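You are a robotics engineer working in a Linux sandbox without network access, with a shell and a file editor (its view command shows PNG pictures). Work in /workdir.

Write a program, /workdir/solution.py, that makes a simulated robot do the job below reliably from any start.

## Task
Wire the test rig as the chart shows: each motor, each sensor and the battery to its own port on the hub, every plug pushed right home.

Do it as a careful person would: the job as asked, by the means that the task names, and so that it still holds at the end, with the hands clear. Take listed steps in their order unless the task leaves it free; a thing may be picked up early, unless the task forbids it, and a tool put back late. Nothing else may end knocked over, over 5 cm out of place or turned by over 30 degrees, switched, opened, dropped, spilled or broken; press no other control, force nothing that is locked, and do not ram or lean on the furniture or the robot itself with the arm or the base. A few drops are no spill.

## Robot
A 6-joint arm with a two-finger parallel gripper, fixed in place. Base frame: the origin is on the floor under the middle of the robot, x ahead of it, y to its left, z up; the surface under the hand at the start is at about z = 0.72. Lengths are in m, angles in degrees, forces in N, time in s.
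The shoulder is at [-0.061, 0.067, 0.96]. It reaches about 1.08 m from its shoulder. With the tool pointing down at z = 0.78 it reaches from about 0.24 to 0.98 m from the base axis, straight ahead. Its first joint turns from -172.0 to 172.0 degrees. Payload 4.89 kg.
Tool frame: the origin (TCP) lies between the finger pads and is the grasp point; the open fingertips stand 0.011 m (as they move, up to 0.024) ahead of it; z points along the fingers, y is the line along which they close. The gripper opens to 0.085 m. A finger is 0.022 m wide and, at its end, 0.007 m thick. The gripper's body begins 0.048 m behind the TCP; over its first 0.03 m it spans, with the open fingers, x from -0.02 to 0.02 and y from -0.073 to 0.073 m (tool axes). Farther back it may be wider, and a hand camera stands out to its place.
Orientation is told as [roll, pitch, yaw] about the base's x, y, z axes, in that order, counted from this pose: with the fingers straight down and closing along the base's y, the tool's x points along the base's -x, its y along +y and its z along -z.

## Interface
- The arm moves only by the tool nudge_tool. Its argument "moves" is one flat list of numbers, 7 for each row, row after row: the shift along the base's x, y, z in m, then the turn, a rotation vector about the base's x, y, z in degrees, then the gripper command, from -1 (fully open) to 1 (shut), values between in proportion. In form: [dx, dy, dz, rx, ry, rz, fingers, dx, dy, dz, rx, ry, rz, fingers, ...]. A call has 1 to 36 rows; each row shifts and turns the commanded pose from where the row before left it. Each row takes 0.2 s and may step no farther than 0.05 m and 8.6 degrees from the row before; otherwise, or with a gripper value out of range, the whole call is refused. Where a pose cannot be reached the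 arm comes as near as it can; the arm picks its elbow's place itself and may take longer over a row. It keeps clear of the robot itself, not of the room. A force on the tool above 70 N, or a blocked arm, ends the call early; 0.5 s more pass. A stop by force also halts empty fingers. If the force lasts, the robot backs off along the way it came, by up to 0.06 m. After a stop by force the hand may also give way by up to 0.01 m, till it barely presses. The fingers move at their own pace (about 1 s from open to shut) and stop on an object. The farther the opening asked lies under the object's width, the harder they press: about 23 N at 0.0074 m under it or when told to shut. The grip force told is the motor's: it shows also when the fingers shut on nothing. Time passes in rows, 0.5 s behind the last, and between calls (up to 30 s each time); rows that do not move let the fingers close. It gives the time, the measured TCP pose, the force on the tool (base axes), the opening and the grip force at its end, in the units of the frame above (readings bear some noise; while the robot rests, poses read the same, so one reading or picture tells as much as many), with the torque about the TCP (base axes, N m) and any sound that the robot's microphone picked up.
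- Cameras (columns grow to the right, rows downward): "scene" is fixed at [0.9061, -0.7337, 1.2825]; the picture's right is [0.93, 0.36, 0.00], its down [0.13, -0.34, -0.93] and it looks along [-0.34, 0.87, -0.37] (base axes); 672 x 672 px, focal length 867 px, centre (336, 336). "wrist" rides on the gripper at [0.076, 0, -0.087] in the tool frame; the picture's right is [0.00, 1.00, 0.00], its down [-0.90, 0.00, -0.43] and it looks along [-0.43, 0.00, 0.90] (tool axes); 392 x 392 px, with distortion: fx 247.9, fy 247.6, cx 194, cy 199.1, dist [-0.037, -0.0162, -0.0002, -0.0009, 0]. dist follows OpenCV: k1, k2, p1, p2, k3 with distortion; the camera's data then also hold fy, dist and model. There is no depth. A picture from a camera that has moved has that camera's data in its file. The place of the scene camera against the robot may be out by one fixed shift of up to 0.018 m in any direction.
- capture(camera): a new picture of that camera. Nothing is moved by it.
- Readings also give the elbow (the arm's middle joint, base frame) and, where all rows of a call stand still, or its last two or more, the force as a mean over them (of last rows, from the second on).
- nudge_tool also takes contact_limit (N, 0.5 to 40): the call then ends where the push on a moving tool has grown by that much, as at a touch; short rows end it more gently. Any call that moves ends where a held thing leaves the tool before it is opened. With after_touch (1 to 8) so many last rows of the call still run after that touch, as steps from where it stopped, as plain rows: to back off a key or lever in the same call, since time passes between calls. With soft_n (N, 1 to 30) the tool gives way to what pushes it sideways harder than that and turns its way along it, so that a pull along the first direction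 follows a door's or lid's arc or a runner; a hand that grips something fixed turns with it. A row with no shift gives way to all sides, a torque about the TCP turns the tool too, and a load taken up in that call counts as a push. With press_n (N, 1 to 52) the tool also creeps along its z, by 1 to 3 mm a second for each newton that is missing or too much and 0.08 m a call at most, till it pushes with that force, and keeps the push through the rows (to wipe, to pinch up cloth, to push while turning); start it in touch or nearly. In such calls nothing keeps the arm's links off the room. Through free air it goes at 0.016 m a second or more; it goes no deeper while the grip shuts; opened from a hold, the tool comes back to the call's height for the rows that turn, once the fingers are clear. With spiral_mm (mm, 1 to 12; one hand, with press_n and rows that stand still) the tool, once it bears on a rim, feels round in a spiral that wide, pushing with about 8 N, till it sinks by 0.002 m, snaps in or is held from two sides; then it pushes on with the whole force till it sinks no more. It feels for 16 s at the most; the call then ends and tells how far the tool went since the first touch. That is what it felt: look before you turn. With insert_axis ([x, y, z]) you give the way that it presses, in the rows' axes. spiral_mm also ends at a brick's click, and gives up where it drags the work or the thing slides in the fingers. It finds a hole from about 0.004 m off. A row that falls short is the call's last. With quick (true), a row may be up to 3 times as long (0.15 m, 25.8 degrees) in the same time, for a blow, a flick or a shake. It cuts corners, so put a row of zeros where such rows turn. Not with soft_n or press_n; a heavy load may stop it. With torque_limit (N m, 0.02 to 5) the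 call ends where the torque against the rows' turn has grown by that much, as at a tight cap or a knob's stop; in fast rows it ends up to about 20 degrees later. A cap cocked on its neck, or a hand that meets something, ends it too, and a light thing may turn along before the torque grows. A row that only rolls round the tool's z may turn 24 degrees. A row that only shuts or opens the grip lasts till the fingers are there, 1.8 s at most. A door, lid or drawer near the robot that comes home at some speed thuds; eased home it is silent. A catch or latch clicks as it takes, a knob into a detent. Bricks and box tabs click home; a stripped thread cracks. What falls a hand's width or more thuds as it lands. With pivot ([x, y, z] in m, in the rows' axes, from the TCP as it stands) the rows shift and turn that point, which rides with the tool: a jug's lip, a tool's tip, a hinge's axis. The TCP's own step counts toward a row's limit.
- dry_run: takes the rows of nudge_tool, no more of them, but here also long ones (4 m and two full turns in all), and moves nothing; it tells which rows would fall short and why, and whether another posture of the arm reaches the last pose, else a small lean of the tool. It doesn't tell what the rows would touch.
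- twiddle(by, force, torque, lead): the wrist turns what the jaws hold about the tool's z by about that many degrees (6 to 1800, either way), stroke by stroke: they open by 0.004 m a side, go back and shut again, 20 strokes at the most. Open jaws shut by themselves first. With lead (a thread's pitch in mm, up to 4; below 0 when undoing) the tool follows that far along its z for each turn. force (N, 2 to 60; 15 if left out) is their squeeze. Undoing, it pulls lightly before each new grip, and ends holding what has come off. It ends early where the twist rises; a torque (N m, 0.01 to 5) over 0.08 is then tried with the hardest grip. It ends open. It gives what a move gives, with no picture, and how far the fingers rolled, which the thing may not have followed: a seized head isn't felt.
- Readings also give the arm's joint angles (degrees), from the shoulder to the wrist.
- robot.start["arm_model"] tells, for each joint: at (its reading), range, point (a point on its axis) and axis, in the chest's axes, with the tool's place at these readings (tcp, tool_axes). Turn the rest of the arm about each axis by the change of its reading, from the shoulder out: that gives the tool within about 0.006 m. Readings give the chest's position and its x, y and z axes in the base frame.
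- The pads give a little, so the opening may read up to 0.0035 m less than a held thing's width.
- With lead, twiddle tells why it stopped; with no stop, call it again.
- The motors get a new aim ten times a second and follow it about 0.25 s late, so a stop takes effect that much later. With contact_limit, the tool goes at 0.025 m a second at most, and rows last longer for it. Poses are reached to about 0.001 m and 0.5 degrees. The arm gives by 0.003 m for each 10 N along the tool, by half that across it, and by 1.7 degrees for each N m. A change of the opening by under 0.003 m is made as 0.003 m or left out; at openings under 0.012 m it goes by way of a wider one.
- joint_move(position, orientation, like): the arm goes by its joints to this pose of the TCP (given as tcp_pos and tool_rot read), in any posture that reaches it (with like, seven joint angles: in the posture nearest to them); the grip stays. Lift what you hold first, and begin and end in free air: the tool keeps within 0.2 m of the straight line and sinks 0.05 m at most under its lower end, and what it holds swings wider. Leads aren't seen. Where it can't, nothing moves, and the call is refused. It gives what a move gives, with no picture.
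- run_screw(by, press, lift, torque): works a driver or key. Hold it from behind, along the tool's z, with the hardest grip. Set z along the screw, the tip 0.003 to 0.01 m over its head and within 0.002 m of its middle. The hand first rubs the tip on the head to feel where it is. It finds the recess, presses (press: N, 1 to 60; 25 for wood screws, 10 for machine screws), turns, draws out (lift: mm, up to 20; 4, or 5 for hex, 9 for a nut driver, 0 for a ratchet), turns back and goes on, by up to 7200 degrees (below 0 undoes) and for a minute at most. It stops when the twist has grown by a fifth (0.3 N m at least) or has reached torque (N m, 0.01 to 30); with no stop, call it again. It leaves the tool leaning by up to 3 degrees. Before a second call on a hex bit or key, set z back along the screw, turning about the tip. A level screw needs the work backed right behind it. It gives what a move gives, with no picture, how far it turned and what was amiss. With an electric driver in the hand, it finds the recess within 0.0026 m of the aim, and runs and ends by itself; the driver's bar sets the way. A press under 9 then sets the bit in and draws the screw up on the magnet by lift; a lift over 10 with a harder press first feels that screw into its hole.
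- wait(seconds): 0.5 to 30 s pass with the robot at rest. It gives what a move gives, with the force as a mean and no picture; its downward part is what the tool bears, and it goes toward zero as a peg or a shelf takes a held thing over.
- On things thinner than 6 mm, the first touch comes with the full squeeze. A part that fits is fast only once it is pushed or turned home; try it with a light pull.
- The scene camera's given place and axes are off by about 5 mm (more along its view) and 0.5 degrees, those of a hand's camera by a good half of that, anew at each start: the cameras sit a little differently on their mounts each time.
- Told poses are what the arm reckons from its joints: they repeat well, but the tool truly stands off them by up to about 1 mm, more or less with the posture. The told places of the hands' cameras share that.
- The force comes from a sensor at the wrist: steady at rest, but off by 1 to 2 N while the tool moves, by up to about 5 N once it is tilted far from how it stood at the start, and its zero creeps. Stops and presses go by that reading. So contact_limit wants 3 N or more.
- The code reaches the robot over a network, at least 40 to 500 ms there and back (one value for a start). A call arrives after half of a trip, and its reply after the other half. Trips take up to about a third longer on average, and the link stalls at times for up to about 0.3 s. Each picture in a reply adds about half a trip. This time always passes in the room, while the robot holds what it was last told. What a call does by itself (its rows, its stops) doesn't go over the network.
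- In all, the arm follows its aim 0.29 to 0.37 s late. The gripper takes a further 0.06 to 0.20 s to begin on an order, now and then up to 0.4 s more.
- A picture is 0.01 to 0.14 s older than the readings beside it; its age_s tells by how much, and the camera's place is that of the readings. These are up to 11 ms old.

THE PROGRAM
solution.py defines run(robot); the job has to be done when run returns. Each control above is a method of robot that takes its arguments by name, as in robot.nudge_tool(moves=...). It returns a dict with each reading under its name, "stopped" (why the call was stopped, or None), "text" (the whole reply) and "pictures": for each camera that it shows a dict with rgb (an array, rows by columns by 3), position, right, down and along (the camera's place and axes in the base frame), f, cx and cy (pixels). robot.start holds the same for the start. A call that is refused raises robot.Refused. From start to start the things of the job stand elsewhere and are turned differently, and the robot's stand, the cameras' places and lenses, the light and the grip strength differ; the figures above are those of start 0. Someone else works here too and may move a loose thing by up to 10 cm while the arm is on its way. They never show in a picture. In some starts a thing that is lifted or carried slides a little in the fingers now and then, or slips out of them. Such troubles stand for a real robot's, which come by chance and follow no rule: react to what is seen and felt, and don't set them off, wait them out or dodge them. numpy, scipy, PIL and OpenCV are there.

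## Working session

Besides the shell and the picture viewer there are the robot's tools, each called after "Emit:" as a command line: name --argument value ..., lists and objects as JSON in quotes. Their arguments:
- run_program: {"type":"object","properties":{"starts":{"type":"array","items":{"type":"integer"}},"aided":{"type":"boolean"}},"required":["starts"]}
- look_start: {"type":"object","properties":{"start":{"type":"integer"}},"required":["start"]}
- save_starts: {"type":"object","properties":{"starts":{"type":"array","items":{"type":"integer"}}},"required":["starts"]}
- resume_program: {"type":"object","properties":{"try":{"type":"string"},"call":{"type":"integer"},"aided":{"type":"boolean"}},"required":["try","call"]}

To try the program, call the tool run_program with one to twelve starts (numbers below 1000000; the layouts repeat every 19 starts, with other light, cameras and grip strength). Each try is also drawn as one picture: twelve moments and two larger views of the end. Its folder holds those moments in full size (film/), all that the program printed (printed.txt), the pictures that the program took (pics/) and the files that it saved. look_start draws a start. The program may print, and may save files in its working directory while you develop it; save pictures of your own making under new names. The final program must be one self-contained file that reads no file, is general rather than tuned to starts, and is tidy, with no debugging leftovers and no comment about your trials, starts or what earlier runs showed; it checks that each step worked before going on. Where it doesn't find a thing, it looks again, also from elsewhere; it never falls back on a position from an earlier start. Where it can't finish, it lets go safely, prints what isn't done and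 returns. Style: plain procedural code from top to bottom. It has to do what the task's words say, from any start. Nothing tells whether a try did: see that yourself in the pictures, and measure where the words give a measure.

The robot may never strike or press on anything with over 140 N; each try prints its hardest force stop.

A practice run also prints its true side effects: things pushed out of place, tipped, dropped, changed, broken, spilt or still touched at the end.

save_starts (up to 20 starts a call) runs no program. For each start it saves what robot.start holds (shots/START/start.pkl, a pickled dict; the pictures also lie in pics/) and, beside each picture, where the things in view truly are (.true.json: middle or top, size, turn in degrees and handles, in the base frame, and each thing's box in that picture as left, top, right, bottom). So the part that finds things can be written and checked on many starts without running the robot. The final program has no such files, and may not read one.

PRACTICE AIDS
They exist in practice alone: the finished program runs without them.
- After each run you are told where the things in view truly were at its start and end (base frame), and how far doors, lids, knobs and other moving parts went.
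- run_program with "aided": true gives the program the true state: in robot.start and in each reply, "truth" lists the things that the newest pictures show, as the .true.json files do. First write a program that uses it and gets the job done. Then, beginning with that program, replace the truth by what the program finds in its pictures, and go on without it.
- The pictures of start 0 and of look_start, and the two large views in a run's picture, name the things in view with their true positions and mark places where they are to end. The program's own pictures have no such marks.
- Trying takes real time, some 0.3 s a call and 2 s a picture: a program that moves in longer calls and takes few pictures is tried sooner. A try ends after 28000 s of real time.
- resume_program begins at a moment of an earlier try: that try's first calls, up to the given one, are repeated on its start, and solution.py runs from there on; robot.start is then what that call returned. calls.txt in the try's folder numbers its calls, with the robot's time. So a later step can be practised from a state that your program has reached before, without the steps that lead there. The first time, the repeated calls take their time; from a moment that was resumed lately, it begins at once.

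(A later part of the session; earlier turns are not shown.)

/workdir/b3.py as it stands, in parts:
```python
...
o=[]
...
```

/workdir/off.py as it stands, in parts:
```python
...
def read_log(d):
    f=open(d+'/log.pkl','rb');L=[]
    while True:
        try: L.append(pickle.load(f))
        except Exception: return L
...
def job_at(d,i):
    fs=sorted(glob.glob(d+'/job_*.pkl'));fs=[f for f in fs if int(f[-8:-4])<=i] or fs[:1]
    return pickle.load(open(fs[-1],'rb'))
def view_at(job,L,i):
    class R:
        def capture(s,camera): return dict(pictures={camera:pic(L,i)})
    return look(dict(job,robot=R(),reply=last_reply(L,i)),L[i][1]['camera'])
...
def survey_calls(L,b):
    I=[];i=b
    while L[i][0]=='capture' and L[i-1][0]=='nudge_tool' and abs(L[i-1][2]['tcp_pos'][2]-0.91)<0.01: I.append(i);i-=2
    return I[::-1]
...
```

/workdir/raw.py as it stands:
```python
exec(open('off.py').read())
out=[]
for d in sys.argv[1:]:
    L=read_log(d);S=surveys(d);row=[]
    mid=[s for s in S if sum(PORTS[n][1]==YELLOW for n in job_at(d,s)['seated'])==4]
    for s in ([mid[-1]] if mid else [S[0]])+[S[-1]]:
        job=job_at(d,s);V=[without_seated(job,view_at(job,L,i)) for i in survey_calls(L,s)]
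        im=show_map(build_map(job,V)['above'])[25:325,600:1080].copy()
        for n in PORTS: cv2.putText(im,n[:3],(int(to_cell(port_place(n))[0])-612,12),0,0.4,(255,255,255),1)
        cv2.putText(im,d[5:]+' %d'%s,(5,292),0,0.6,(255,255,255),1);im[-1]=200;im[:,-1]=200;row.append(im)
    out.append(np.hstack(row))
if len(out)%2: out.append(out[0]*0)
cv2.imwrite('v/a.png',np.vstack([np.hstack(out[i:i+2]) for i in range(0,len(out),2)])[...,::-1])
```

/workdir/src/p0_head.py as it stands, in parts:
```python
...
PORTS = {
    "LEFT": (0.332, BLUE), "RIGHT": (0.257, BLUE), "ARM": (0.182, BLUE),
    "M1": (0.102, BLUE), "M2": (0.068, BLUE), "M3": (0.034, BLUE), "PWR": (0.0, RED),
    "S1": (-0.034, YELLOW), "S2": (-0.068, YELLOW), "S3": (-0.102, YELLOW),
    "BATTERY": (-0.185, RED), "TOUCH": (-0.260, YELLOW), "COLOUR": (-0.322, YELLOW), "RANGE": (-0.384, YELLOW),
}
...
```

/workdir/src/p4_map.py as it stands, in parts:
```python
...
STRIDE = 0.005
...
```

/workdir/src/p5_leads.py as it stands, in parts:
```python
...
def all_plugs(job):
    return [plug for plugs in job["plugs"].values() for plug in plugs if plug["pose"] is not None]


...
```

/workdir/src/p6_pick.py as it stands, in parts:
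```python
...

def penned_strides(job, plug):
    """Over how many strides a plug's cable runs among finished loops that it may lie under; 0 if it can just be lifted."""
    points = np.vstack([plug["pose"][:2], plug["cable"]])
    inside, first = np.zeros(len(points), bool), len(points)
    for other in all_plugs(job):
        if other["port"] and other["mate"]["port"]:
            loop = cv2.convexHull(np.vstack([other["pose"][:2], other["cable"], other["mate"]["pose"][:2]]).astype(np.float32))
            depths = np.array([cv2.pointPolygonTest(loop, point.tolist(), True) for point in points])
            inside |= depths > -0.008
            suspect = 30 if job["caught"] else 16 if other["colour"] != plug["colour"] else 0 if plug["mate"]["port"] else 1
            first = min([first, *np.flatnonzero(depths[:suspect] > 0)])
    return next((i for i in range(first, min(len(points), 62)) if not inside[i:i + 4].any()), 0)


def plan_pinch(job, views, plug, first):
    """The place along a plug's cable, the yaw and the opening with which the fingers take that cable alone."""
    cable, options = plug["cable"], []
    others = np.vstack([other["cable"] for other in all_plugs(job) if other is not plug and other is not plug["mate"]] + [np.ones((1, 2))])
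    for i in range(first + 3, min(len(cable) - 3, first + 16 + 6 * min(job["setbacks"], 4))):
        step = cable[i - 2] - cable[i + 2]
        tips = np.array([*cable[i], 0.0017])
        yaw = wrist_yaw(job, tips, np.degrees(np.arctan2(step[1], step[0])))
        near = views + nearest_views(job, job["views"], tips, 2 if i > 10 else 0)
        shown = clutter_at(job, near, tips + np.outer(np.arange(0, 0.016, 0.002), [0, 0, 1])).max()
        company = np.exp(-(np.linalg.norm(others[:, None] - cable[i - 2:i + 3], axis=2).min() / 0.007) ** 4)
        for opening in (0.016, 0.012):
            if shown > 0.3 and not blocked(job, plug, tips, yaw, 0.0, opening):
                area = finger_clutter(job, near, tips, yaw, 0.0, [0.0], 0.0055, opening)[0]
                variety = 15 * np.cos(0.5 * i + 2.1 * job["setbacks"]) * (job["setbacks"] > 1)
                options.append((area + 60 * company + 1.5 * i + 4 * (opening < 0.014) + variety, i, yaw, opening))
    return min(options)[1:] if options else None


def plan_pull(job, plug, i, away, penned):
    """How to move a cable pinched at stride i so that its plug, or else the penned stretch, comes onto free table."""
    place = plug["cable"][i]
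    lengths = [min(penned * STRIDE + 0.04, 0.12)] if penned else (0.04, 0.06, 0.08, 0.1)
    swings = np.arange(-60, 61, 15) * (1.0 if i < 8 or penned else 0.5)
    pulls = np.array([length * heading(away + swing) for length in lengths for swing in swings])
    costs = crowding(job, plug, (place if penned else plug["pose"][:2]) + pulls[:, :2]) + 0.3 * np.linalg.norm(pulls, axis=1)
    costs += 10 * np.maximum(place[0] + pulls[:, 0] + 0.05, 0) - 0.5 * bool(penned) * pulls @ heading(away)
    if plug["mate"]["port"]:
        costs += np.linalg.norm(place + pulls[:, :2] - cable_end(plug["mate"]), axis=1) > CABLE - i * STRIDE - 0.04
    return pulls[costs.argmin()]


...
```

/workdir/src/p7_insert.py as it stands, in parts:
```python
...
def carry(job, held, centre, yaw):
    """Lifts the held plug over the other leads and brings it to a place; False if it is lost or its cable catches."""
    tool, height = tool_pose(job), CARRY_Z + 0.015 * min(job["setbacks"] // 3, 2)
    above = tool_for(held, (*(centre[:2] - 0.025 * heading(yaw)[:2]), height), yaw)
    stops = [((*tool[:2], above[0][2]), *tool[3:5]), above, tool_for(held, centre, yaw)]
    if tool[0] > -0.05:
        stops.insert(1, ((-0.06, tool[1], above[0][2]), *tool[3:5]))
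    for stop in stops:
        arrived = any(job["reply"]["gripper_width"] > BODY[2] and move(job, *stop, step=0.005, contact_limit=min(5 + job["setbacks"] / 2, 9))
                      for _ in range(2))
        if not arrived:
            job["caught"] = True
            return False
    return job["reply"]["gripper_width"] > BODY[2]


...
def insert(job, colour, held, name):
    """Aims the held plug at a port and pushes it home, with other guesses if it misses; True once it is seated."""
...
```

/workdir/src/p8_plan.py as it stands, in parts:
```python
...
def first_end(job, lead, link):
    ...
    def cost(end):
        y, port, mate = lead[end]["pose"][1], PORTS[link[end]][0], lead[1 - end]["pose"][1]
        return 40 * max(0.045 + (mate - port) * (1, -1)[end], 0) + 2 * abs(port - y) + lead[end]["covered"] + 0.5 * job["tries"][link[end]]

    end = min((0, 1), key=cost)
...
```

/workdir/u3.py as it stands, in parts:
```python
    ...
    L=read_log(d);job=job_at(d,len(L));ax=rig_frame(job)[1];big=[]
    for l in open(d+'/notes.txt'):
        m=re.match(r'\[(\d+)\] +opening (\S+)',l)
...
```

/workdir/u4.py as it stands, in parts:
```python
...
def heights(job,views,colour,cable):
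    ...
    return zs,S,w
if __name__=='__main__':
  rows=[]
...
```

View /workdir/v/b.png

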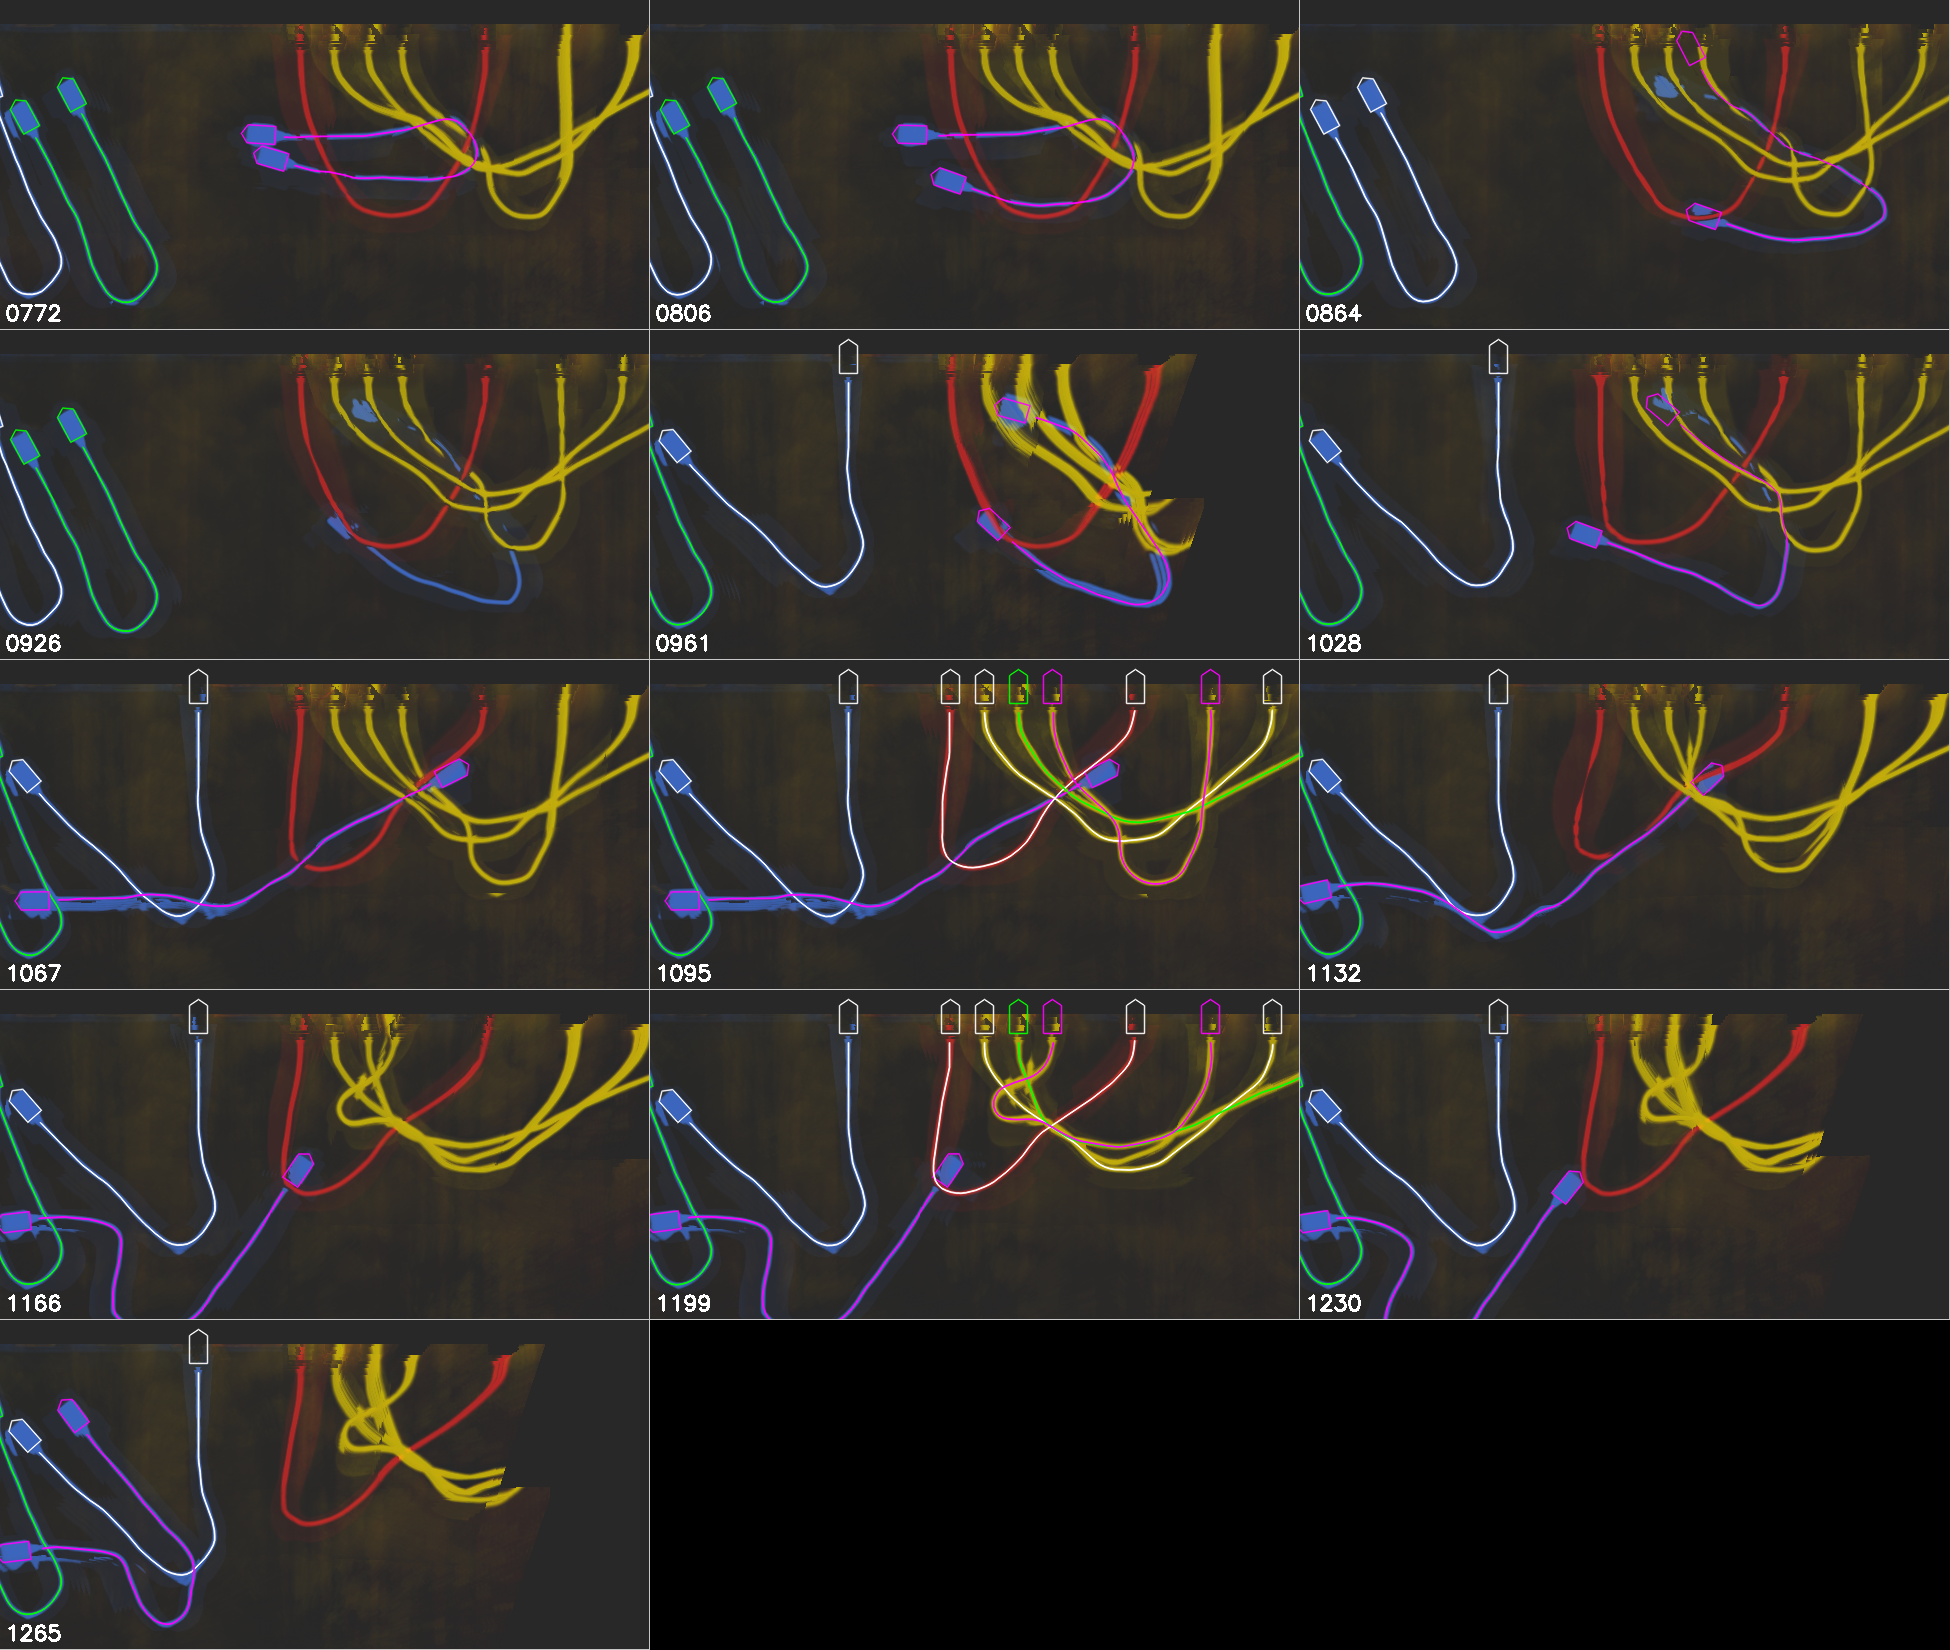

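View /workdir/v/a.png

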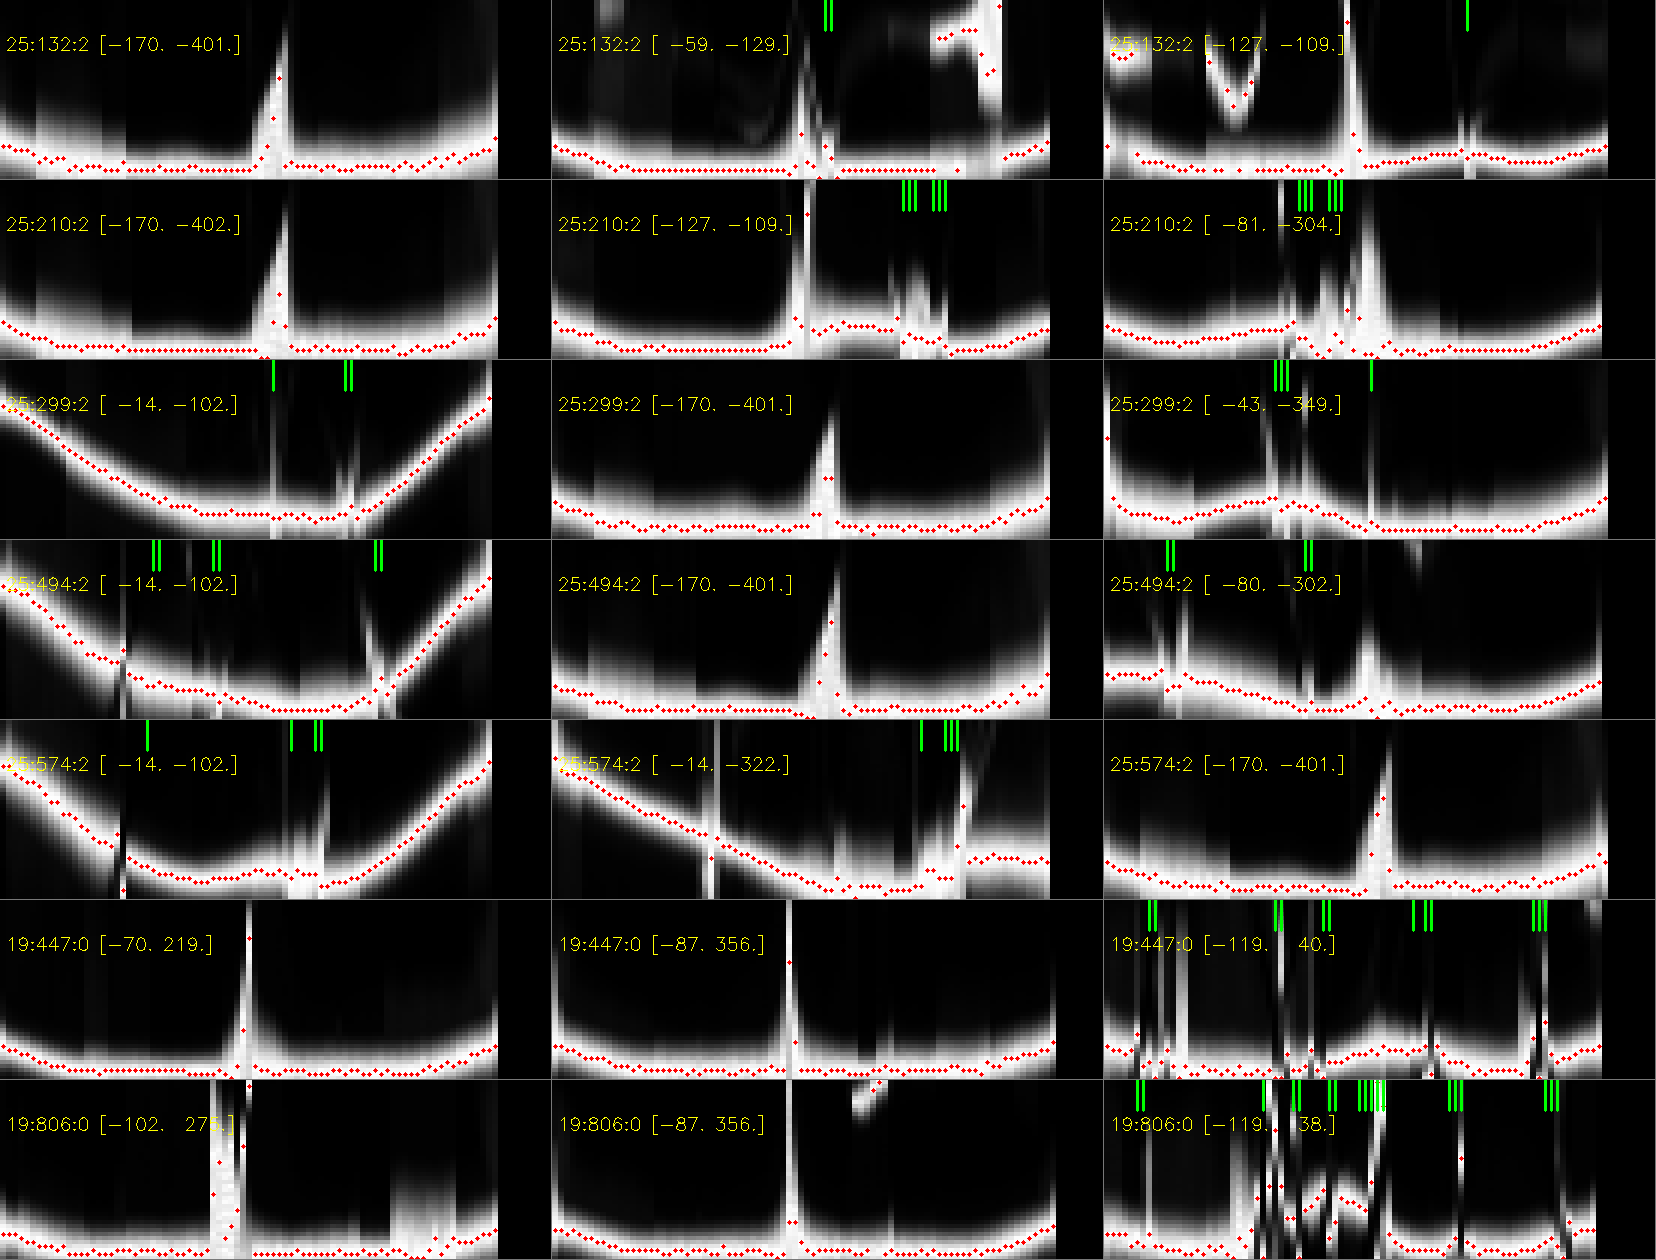

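```bash
cd /workdir; cat > u5.py <<'E'
exec(open('u4.py').read().split("if __name__")[0])
import re
def viterbi(zs,S,wt):
    n=len(zs);T=0.04*(np.arange(n)[:,None]-np.arange(n))**2;C=np.minimum(S.max(1,keepdims=True)-S,0.8)*wt[:,None]
    acc=C[0].copy();back=[]
    for c in C[1:]:
        M=acc[None]+T;back.append(M.argmin(1));acc=M.min(1)+c
    k=[acc.argmin()]
    for b in back[::-1]: k.append(b[k[-1]])
    return ndimage.gaussian_filter1d(zs[k[::-1]],1.5)
def cross(A,B):
    a,b,da,db=A[:-1,None],B[None,:-1],np.diff(A,axis=0)[:,None],np.diff(B,axis=0)[None]
    cr=lambda u,v:u[...,0]*v[...,1]-u[...,1]*v[...,0]
    den=cr(da,db)+1e-18;s,t=cr(b-a,db)/den,cr(b-a,da)/den
    return np.argwhere((s>0)&(s<1)&(t>0)&(t<1))
for d in sys.argv[1:]:
    L=read_log(d);out=[]
    for l in open(d+'/notes.txt'):
        m=re.match(r'\[(\d+)\] t=\d+ (\S+) \[(.*)\]',l)
        if not m: continue
        s=int(m[1]);job=job_at(d,s);xy=np.array([float(x) for x in m[3].split()])/1e3
        P=min(all_plugs(job),key=lambda p:np.linalg.norm(p['pose'][:2]-xy))
        goal=np.array([-0.04,PORTS[m[2]][0]]) if m[2] in PORTS else np.array([xy[0],float(m[2][2:])/1e3])
        others=[q for q in all_plugs(job) if q['colour']==P['colour'] and q is not P and q is not P['mate'] and id(q)<id(q['mate'])]
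        X=[(q,cross(P['cable'],q['cable'])) for q in others]+[(P,np.array([x for x in cross(P['cable'],P['cable']) if x[0]<x[1]-3]))]
        X=[(q,x) for q,x in X if len(x)]
        if not X: continue
        V=[view_at(job,L,i) for i in survey_calls(L,s)];H={}
        for q in [P]+[q for q,_ in X]:
            zs,S,w=heights(job,V,P['colour'],q['cable'])
            near=np.vstack([o['cable'] for o in all_plugs(job) if o is not q and o is not q['mate']])
            H[id(q)]=viterbi(zs,S,(w>1)*(np.linalg.norm(q['cable'][:,None]-near,axis=2).min(1)>0.007))
        for q,x in X:
            dz=[(int(i),int(round(1e3*(H[id(P)][i]-H[id(q)][j])))) for i,j in x]
            u=sum(z<0 for _,z in dz);n=len(cross(np.array([xy,goal]),np.vstack([q['pose'][:2],q['cable'],q['mate']['pose'][:2]])))
            if u%2 or q is P: out.append('%d %s%s %s%s x%d'%(s,m[2],'*'*bool(P['mate']['port']),'self' if q is P else 'fin' if q['port'] and q['mate']['port'] else 'loose',str(dz).replace(' ',''),n))
    print(d[5:],' | '.join(out),flush=True)
E
(python3 u5.py runs/014_start* > v/o1.txt 2>&1 &) ; python3 u5.py runs/012_start* runs/011_start{8,16,10,13} > v/o2.txt 2>&1; sleep 20; cat v/o1.txt v/o2.txt | cut -c1-900
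```

```text
014_start19 134 Y>-353 loose[(6,-10)] x1 | 134 Y>-353 self[(49,-4)] x1 | 174 Y>-305 loose[(75,-12)] x0 | 288 S3* self[(75,-4)] x0 | 447 S1 loose[(75,-12)] x0 | 526 COLOUR* self[(4,3),(4,3),(4,3),(5,3),(5,3),(5,3),(6,2),(6,2),(6,2),(7,2),(7,2),(7,2)] x0 | 1265 ARM* loose[(40,-2)] x0 | 1304 M3 fin[(13,-11),(30,2)] x2
014_start23 196 Y>-401 self[(7,2),(8,2),(9,1),(10,1),(11,0)] x1 | 481 PWR self[(0,2),(1,2)] x1 | 521 BATTERY* self[(49,-5),(49,-6),(49,-7),(49,-8),(49,-8),(66,-4),(71,-4),(71,-5),(72,-4)] x0 | 553 BATTERY* self[(55,-3),(55,-4),(55,-5),(55,-6),(55,-7),(56,-4),(56,-5),(56,-5),(56,-6)] x0
014_start25 95 Y>-401 self[(2,3),(2,3),(2,4),(3,3),(3,3),(3,3),(4,2),(4,3),(4,3),(5,2),(5,2),(5,3),(6,2),(6,2),(7,1)] x1 | 132 Y>-353 loose[(36,-3)] x0 | 170 Y>-305 loose[(33,-4)] x0 | 210 S3 loose[(58,1),(63,-1)] x0 | 389 B>45 self[(2,4),(3,4),(4,4),(5,3),(6,3)] x0 | 460 S1 fin[(24,2),(41,-3)] x2 | 460 S1 self[(5,1),(5,1),(5,1),(5,1),(5,1),(5,1),(5,1),(6,1),(6,1),(6,1),(6,1),(6,1),(6,1),(6,1),(7,0),(7,0),(7,0),(7,0),(7,0),(7,0),(7,0)] x1 | 494 COLOUR fin[(48,-2),(71,2)] x0 | 537 S1* fin[(14,1),(33,-2)] x2 | 537 S1* self[(75,-3)] x1 | 574 S1* fin[(15,2),(21,-3)] x2 | 714 COLOUR* self[(3,1),(10,1),(15,0),(16,-1),(21,-2)] x0 | 1016 S1* fin[(3,-4)] x0 | 1562 ARM self[(52,-1),(52,-1),(68,-1),(68,-1)] x0 | 1743 M2 self[(19,0)] x0
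014_start27 298 BATTERY self[(13,0)] x0 | 593 B>275 loose[(65,-4)] x0 | 630 B>227 loose[(15,-4)] x0
014_start28 213 S3 self[(18,0),(18,0),(18,0),(18,0)] x0 | 309 BATTERY self[(51,0),(52,0),(53,0),(54,0),(55,0),(56,0)] x1
014_start29 97 Y>-401 self[(0,0),(0,1),(0,1),(0,2),(0,2),(0,3),(1,1),(1,1),(1,2),(1,2),(1,3),(2,1),(2,2),(2,2),(2,3)] x0 | 212 S3 self[(7,2),(8,1),(9,1),(10,1)] x1 | 302 PWR self[(1,1)] x0 | 576 B>275 self[(7,1)] x1 | 691 B>320 self[(25,-6)] x0 | 729 M1 loose[(81,-7)] x2 | 769 M1 loose[(81,-8)] x2 | 808 ARM* loose[(0,-8)] x1 | 847 B>227 self[(20,4)] x0 | 951 RIGHT fin[(16,-25),(32,-24),(74,-13)] x0 | 951 RIGHT self[(21,-4)] x0 | 986 M3 fin[(9,-17),(23,-17),(68,-13)] x2 | 986 M3 self[(16,-1)] x0 | 1061 RIGHT* self[(20,-4)] x0
014_start32 333 PWR* self[(0,2)] x1 | 602 B>323 self[(10,1)] x1 | 635 B>275 loose[(25,-5),(38,-5),(47,-3)] x0 | 669 B>227 loose[(34,-3),(48,0)] x0 | 734 B>275 loose[(21,1),(45,-2),(63,6)] x0 | 734 B>275 self[(56,-3),(56,-3),(57,-2),(57,-2),(58,-1)] x0 | 768 B>227 loose[(23,0),(36,-2),(49,1)] x0 | 938 ARM* loose[(1,-7),(16,-2),(53,5),(60,-2)] x0 | 968 ARM* loose[(1,-7),(13,-4),(47,2),(58,-2)] x0 | 1042 ARM* loose[(1,-8),(23,-3),(53,4),(58,-2)] x0 | 1042 ARM* self[(0,2)] x0 | 1146 RIGHT* fin[(18,2),(24,-2)] x0
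014_start33 214 TOUCH self[(3,3),(3,3),(3,3),(4,2),(4,3),(4,3),(5,2),(5,2),(5,3),(6,2),(6,2),(7,1)] x1 | 714 ARM self[(67,-1),(68,-1)] x0
014_start35 333 BATTERY* self[(23,0),(23,0),(24,0),(24,0),(25,0)] x0 | 601 B>323 loose[(79,-6)] x1 | 638 B>275 loose[(37,5),(48,-3)] x0 | 675 B>227 loose[(33,-3),(43,4)] x0 | 752 M1* self[(50,-5),(50,-6),(50,-6),(51,-4),(51,-5),(51,-6)] x1 | 791 M3 loose[(26,-2),(38,3)] x0
014_start36 58 Y>-449 loose[(48,-1),(68,4)] x0 | 98 Y>-401 self[(74,-2),(74,-2),(74,-2),(74,-2),(75,-1),(75,-1),(75,-1),(76,-1),(76,-1)] x0 | 135 Y>-353 loose[(27,-3),(39,0)] x0 | 135 Y>-353 self[(5,3),(5,3),(6,2),(6,2),(7,2),(7,2),(8,2),(8,2),(14,0)] x0 | 174 Y>-305 loose[(42,1),(58,-3)] x0 | 519 RANGE* fin[(67,-3)] x0 | 646 B>275 loose[(15,-2)] x1 | 686 B>227 loose[(65,-2),(75,1)] x1 | 723 M1 loose[(24,-2),(39,2),(53,-1),(70,-3)] x0 | 764 ARM* loose[(9,-5),(27,-3),(40,3),(55,-4)] x0 | 798 ARM* loose[(9,-2),(19,-2),(38,3),(49,-2)] x0 | 837 M3 fin[(7,4),(23,4),(59,-2),(67,1)] x2 | 871 RIGHT fin[(13,2),(23,-3),(66,2)] x0 | 952 M3* fin[(14,3),(29,3),(35,-2),(51,6)] x2 | 952 M3* self[(6,-9),(73,-3)] x1
012_start0 96 Y>-401 self[(9,0),(9,0),(9,0),(10,0),(10,0),(11,0)] x0 | 213 TOUCH self[(0,1),(0,2),(0,2),(0,3),(0,3),(0,4),(0,4),(0,4),(0,4),(0,5),(0,5),(0,5),(0,5),(1,2),(1,2),(1,3),(1,3),(1,4),(1,4),(1,4),(1,4),(1,5),(1,5),(1,5),(1,5)] x1 | 253 S3* self[(20,0),(21,0)] x0 | 545 S2 self[(0,4)] x1 | 584 S2 self[(5,4)] x1 | 782 ARM self[(1,5),(1,5),(1,5),(1,5)] x0 | 1214 RANGE* loose[(41,4),(50,4),(57,4),(58,4),(58,3),(59,3),(62,0),(70,-3)] x0 | 1249 RANGE* fin[(0,-3),(6,2),(16,7)] x1 | 1283 COLOUR* loose[(2,-4),(42,5),(51,4)] x0 | 1431 COLOUR* fin[(5,-3)] x1 | 1558 COLOUR* loose[(74,-4)] x0 | 1601 RANGE* self[(58,-4)] x0 | 1660 M3 self[(22,0)] x0 | 1807 LEFT* fin[(58,-22),(67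,-13),(71,-9)] x0
012_start1 296 BATTERY self[(64,-4),(64,-4),(65,-4),(65,-4)] x0 | 631 B>275 self[(65,0),(65,0),(65,-1),(65,-1),(65,-1),(65,-2)] x1 | 824 RIGHT* self[(70,-5),(71,-4)] x1
012_start11 132 Y>-353 loose[(17,-4),(31,-3),(57,3),(71,-2)] x0 | 169 Y>-305 loose[(9,-3),(25,2),(42,-2),(55,-3)] x0 | 169 Y>-305 self[(51,1),(51,1),(51,1),(51,1),(51,1),(51,1),(51,1),(52,1),(52,1),(52,1),(52,1),(52,1),(52,1)] x0 | 209 S3 loose[(22,-2),(31,1),(55,3),(67,3)] x0 | 299 BATTERY self[(68,-4),(68,-5),(69,-4),(69,-4)] x0 | 385 S1 fin[(9,-16),(34,0),(46,-5),(61,-4)] x2
012_start12 251 S3* self[(50,-4),(50,-4),(50,-5),(50,-6),(50,-7),(50,-8)] x1 | 298 BATTERY self[(75,-3),(75,-3),(76,-3),(76,-3),(77,-2),(77,-2),(78,-2)] x0 | 658 ARM self[(66,-1),(66,-2),(66,-2),(66,-3),(67,-1),(67,-2),(67,-2),(67,-3),(68,-1),(68,-2),(68,-2),(68,-3)] x0
012_start18 138 Y>-353 self[(11,0),(11,0),(11,0),(11,0)] x0 | 302 BATTERY self[(6,1),(9,0)] x0 | 386 S1 self[(13,0)] x1 | 917 LEFT* self[(56,-2),(57,-1)] x0
012_start2 395 S1 fin[(26,0),(35,-3)] x2 | 437 COLOUR* fin[(23,-6),(41,2)] x0 | 612 B>275 self[(68,0),(68,0),(68,-1),(68,-1),(68,-1),(68,-1),(68,-1),(69,0),(69,0),(69,-1),(69,-1),(69,-1),(69,-1),(69,-1),(70,0),(70,0),(70,-1),(70,-1),(70,-1),(70,-1),(70,-1),(71,0),(71,0),(71,-1),(71,-1),(71,-1),(71,-1),(71,-1),(72,0),(72,-1),(72,-1),(72,-1),(72,-1),(72,-1),(73,-1),(73,-1),(73,-1),(73,-1),(73,-1)] x0 | 688 ARM self[(64,-4),(64,-4),(64,-4),(64,-5),(64,-5),(65,-4),(65,-4),(65,-4),(65,-5),(65,-5),(66,-4),(66,-4),(66,-4),(66,-5),(66,-5),(67,-4),(67,-4),(67,-4),(67,-5),(67,-5),(68,-4),(68,-4),(68,-4),(68,-5),(68,-5),(69,-4),(69,-4),(69,-4),(69,-5),(69,-5),(70,-3),(70,-4),(70,-4),(70,-4),(70,-5),(71,-3),(71,-4),(71,-4),(71,-4),(71,-4),(72,-3),(72,-3),(72,-4),(72,-4),(72,-4),(73,-3),(73,-3),(73,-3),(73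,-4),(73,-4),(74,-2),(74,-3),(74,-3),(74,-3),(74,-3),(75,-2),(75,-2),(75,-3),(75,-3),(76,-2),(76
012_start3 473 S2 self[(0,1),(0,1),(0,2),(0,2),(0,3),(0,3),(0,4),(0,4),(1,1),(1,2),(1,2),(1,3),(1,3),(1,4),(1,4)] x1 | 662 ARM self[(58,-4),(58,-4),(58,-5),(58,-5),(58,-5),(58,-5),(59,-4),(59,-4),(59,-5),(59,-5),(59,-5),(59,-5),(60,-4),(60,-4),(60,-5),(60,-5),(60,-5),(60,-5),(61,-4),(61,-4),(61,-5),(61,-5),(61,-5),(61,-5),(62,-4),(62,-4),(62,-5),(62,-5),(62,-5),(62,-5),(63,-4),(63,-4),(63,-5),(63,-5),(63,-5),(63,-5),(64,-4),(64,-4),(64,-5),(64,-5),(64,-5),(64,-5),(65,-4),(65,-4),(65,-5),(65,-5),(65,-5),(65,-5),(66,-4),(66,-4),(66,-5),(66,-5),(66,-5),(66,-5),(67,-4),(67,-4),(67,-5),(67,-5),(67,-5),(67,-5),(68,-4),(68,-4),(68,-5),(68,-5),(68,-5),(68,-5),(69,-3),(69,-4),(69,-4),(69,-5),(69,-5),(69,-5)] x0 | 843 LEFT* self[(0,3),(0,3),(1,3),(1,3),(2,3),(2,3),(3,3),(3,3),(4,2),(4,2),(5,2),(5,2),(6,1),(6,1)] x0
012_start5 330 BATTERY self[(1,2),(2,1)] x1 | 461 COLOUR* fin[(31,-1),(41,1)] x0 | 628 B>323 loose[(28,-1),(36,1)] x0 | 662 B>275 loose[(18,0),(25,-1)] x0 | 698 B>227 loose[(53,-3),(65,4)] x0 | 809 M3 loose[(51,-3),(64,3)] x0 | 857 RIGHT* self[(59,-4),(59,-5),(60,-4),(60,-5),(61,-4)] x0
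012_start6 135 Y>-353 loose[(35,-3)] x0 | 175 Y>-305 loose[(34,-3)] x0 | 213 S3 loose[(57,3),(63,-1)] x0 | 344 PWR* self[(57,-3)] x0 | 469 S1 fin[(27,2),(43,-3)] x2 | 504 S1 fin[(16,3),(38,-3)] x2 | 545 COLOUR* fin[(24,-5),(41,3)] x0
012_start7 133 Y>-353 self[(6,2),(7,2),(8,1),(9,1),(10,0),(11,0),(12,0)] x1 | 389 S1 self[(74,-1),(75,-1)] x0 | 570 ARM self[(76,-2),(76,-2),(77,-2)] x0 | 768 M2 self[(69,-2),(69,-3),(69,-3),(69,-4),(69,-4),(69,-4),(69,-4),(70,-2),(70,-3),(70,-3),(70,-4),(70,-4),(70,-4),(70,-4),(71,-2),(71,-3),(71,-3),(71,-4),(71,-4),(71,-4),(71,-4),(72,-2),(72,-3),(72,-3),(72,-3),(72,-3),(72,-3),(73,-2),(73,-3),(73,-3),(73,-3),(73,-3)] x0
011_start8 338 BATTERY self[(4,2),(4,2),(5,2)] x0 | 615 B>275 loose[(66,-3)] x0 | 652 B>227 loose[(16,-2)] x0 | 772 M1* self[(19,0),(19,0),(20,0),(20,0)] x0
011_start16 477 S2 self[(0,1),(0,2),(0,2),(0,3),(0,3),(1,1),(1,2),(1,2),(1,3),(1,3),(2,2),(2,2),(2,2),(2,3),(3,2),(3,2),(3,3)] x0 | 601 B>323 loose[(78,-6)] x1 | 641 B>275 loose[(36,5),(47,-3)] x0 | 679 B>275 loose[(17,6),(30,12),(38,6),(50,-3)] x0 | 679 B>275 self[(13,6)] x0 | 717 B>227 loose[(31,-2),(43,6),(65,10)] x0 | 717 B>227 self[(29,-7)] x1 | 835 M3 loose[(28,-1),(40,5),(63,13)] x0 | 835 M3 self[(26,-10)] x1 | 974 RIGHT* fin[(4,4),(20,0),(23,-3),(46,3)] x0 | 974 RIGHT* self[(13,4)] x0 | 1311 M3 self[(35,-4)] x0 | 1592 M3 self[(38,-11)] x0 | 1903 RIGHT* self[(13,7)] x0 | 2144 M3 self[(35,-1)] x0
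011_start10 98 Y>-401 self[(0,0),(0,1),(0,1),(0,1),(0,2),(1,1),(1,1),(1,1),(1,2),(2,1),(2,1),(2,2)] x0 | 306 PWR self[(0,1),(0,2),(0,2),(0,3),(0,3),(0,3),(0,4),(1,2),(1,2),(1,3),(1,3),(1,3),(2,2),(2,3),(2,3)] x0 | 522 RANGE* fin[(36,-2),(52,3)] x0 | 572 B>275 self[(7,2)] x1 | 683 B>323 self[(28,-4)] x0 | 722 M1 self[(13,0),(13,0),(14,0),(14,0),(15,0),(15,0),(16,0),(16,0),(17,0)] x0 | 803 M3 self[(3,-1),(15,6)] x0 | 846 RIGHT* self[(26,0),(28,-4)] x0 | 887 RIGHT* fin[(13,-10)] x2 | 923 RIGHT* self[(24,2),(29,-6)] x0 | 963 RIGHT* self[(26,-2),(29,-7)] x0 | 1001 RIGHT* self[(25,-1),(29,-8)] x1 | 1038 RIGHT* self[(25,1),(29,-7)] x0 | 1075 RIGHT* self[(25,-1),(28,-6)] x0 | 1175 LEFT* fin[(43,-26),(48,-26),(49,-26),(58,-19),(63,-14),(68,-9),(74,-3)] x0 | 1205 LEFT* fin[(64,-12),(68,-8),(74,-2)] x0
011_start13 460 PWR* self[(58,-7),(59,-6),(60,-5),(61,-4),(62,-3)] x0 | 623 COLOUR self[(0,0),(0,0),(0,0),(0,0),(0,0),(0,0),(0,0),(0,0),(0,0),(0,0),(0,0),(0,0),(0,0),(0,0),(1,0),(1,0),(1,0),(1,0),(1,0),(1,0),(1,0),(1,0),(1,0),(1,0),(1,0),(1,0),(1,0)] x1 | 823 S2 self[(72,-3),(72,-4),(72,-4),(73,-3),(73,-4),(73,-4)] x0 | 1119 B>275 self[(14,0),(14,0),(14,0)] x0 | 1296 RIGHT* self[(13,0),(13,0),(13,0),(14,0),(14,0),(14,0),(15,0),(15,0),(15,0),(16,0),(16,0),(16,0),(71,-6),(72,-5),(73,-4)] x0
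```

```bash
cd /workdir; cat t7.py; python3 - <<'E'
import re
s=open('src/p6_pick.py').read()
old=s[s.index('def penned_strides'):s.index('def plan_pinch')]
new='''def penned_strides(job, plug):
    """Over how many strides a plug's cable may lie under finished loops or its own seated end; 0 if it can just be lifted."""
    points = np.vstack([plug["pose"][:2], plug["cable"]])
    inside = np.zeros(len(points), bool)
    if plug["mate"]["port"]:
        inside[:16] = np.linalg.norm(points[:16, None] - plug["mate"]["cable"][:36], axis=2).min(1) < 0.012
    first = min([len(points), *np.flatnonzero(inside)])
    for other in all_plugs(job):
        if other["port"] and other["mate"]["port"]:
            loop = cv2.convexHull(np.vstack([other["pose"][:2], other["cable"], other["mate"]["pose"][:2]]).astype(np.float32))
            depths = np.array([cv2.pointPolygonTest(loop, point.tolist(), True) for point in points])
            inside |= depths > -0.008
            suspect = 30 if job["caught"] else 1 if not plug["mate"]["port"] else 16 * (other["colour"] != plug["colour"])
            first = min([first, *np.flatnonzero(depths[:suspect] > 0)])
    return next((i for i in range(first, min(len(points), 62)) if not inside[i:i + 4].any()), 0)


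'''
s=s.replace(old,new).replace("[min(penned * STRIDE + 0.04, 0.12)]","[min(penned * STRIDE + 0.05, 0.12)]")
open('src/p6_pick.py','w').write(s)
s=open('src/p7_insert.py').read()
s=s.replace('''        stops.insert(1, ((-0.06, tool[1], above[0][2]), *tool[3:5]))
''','''        stops.insert(1, ((-0.06, tool[1], above[0][2]), *tool[3:5]))
    job["heard"] = ""
''').replace('''        if not arrived:
            job["caught"] = True''','''        if not arrived or "pop" in job["heard"]:
            job["caught"] = True''').replace("False if it is lost or its cable catches.","False if it is lost or its cable catches or pulls a plug out.")
open('src/p7_insert.py','w').write(s)
s=open('src/p8_plan.py').read()
s=s.replace('''        return 40 * max(0.045 + (mate - port) * (1, -1)[end], 0) + 2 * abs(port - y) + lead[end]["covered"] + 0.5 * job["tries"][link[end]]
''','''        in_the_way = max(0.045 + (mate - port) * (1, -1)[end], 0)
        return 60 * in_the_way + 2 * abs(port - y) + lead[end]["covered"] + 0.5 * max(job["tries"][link[end]] - 2, 0)
''')
open('src/p8_plan.py','w').write(s)
E
cat > u6.py <<'E'
exec(open('off.py').read())
import re
for d in sys.argv[1:]:
    L=read_log(d);out=[];pops=[i for i,(n,k,r) in enumerate(L) if 'pop' in r.get('text','')]
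    for l in open(d+'/notes.txt'):
        m=re.match(r'\[(\d+)\] t=\d+ (\S+) \[(.*)\]',l)
        if not m: continue
        s=int(m[1]);job=dict(job_at(d,s),caught=False);xy=np.array([float(x) for x in m[3].split()])/1e3
        P=min(all_plugs(job),key=lambda p:np.linalg.norm(p['pose'][:2]-xy));n=penned_strides(job,P)
        if n: out.append('%d %s%s:%d'%(s,m[2],'*'*bool(P['mate']['port']),n))
        if m[2] in PORTS and not P['mate']['port']:
            link=sorted((m[2],job['chart'][m[2]]),key=PORTS.get,reverse=True);end=link.index(m[2])
            w=0.045+(P['mate']['pose'][1]-PORTS[m[2]][0])*(1,-1)[end]
            if w>0.012: out.append('%d %s w%d'%(s,m[2],w*1e3))
    if out or pops: print(d[5:],' | '.join(out),'pops',pops)
E
python3 u6.py runs/01[124]_start*
```

```text
exec(open('off.py').read())
import re
# where would the penned rule fire on the plugs that were taken?
for d in sorted(glob.glob('runs/01[12]_*')):
    o=[]
    for l in open(d+'/notes.txt'):
        m=re.match(r'\[(\d+)\] t=\d+ (\S+) \[ *(\S+) +(\S+?) *\]',l)
        if not m: continue
        job=job_at(d,int(m[1]));job['caught']=False
        p=min(all_plugs(job),key=lambda p:np.linalg.norm(p['pose'][:2]*1e3-[float(m[3]),float(m[4])]))
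        k=penned_strides(job,p)
        if k: o.append('%s:%s=%d'%(m[1],m[2],k))
    if o: print(d[5:],*o)
011_start13 547 COLOUR w17 | 623 COLOUR w17 pops []
011_start16  pops [1245, 1281, 1527, 1562, 1873, 2079, 2114, 2364, 2399]
011_start8 772 M1*:16 | 909 M1*:14 | 1130 LEFT w13 pops []
012_start0 853 M1*:36 | 1059 M1*:31 | 1113 M1*:22 | 1151 M1*:21 | 1601 RANGE*:10 pops [1169, 1529]
012_start6 396 B>11:5 pops []
014_start19 864 ARM:44 | 1095 B>227:33 | 1132 B>227:25 | 1199 B>227:1 pops []
014_start25 389 B>45:5 | 494 COLOUR w24 | 537 S1*:1 | 574 S1*:3 | 848 COLOUR:4 | 981 B>45:10 | 1052 S1*:11 | 1130 S1*:1 pops [590, 732, 1071]
014_start27 752 M1*:15 pops []
014_start29 951 RIGHT w19 | 1027 RIGHT*:1 pops []
014_start36 914 M3*:2 | 952 M3*:56 pops []
```

```bash
cd /workdir; python3 raw.py runs/014_start* && python3 -c "
import cv2;a=cv2.imread('/workdir/v/a.png');cv2.imwrite('/workdir/v/a.png',cv2.resize(a,None,fx=0.8,fy=0.8,interpolation=cv2.INTER_AREA))"
```

```text
(no output)
```

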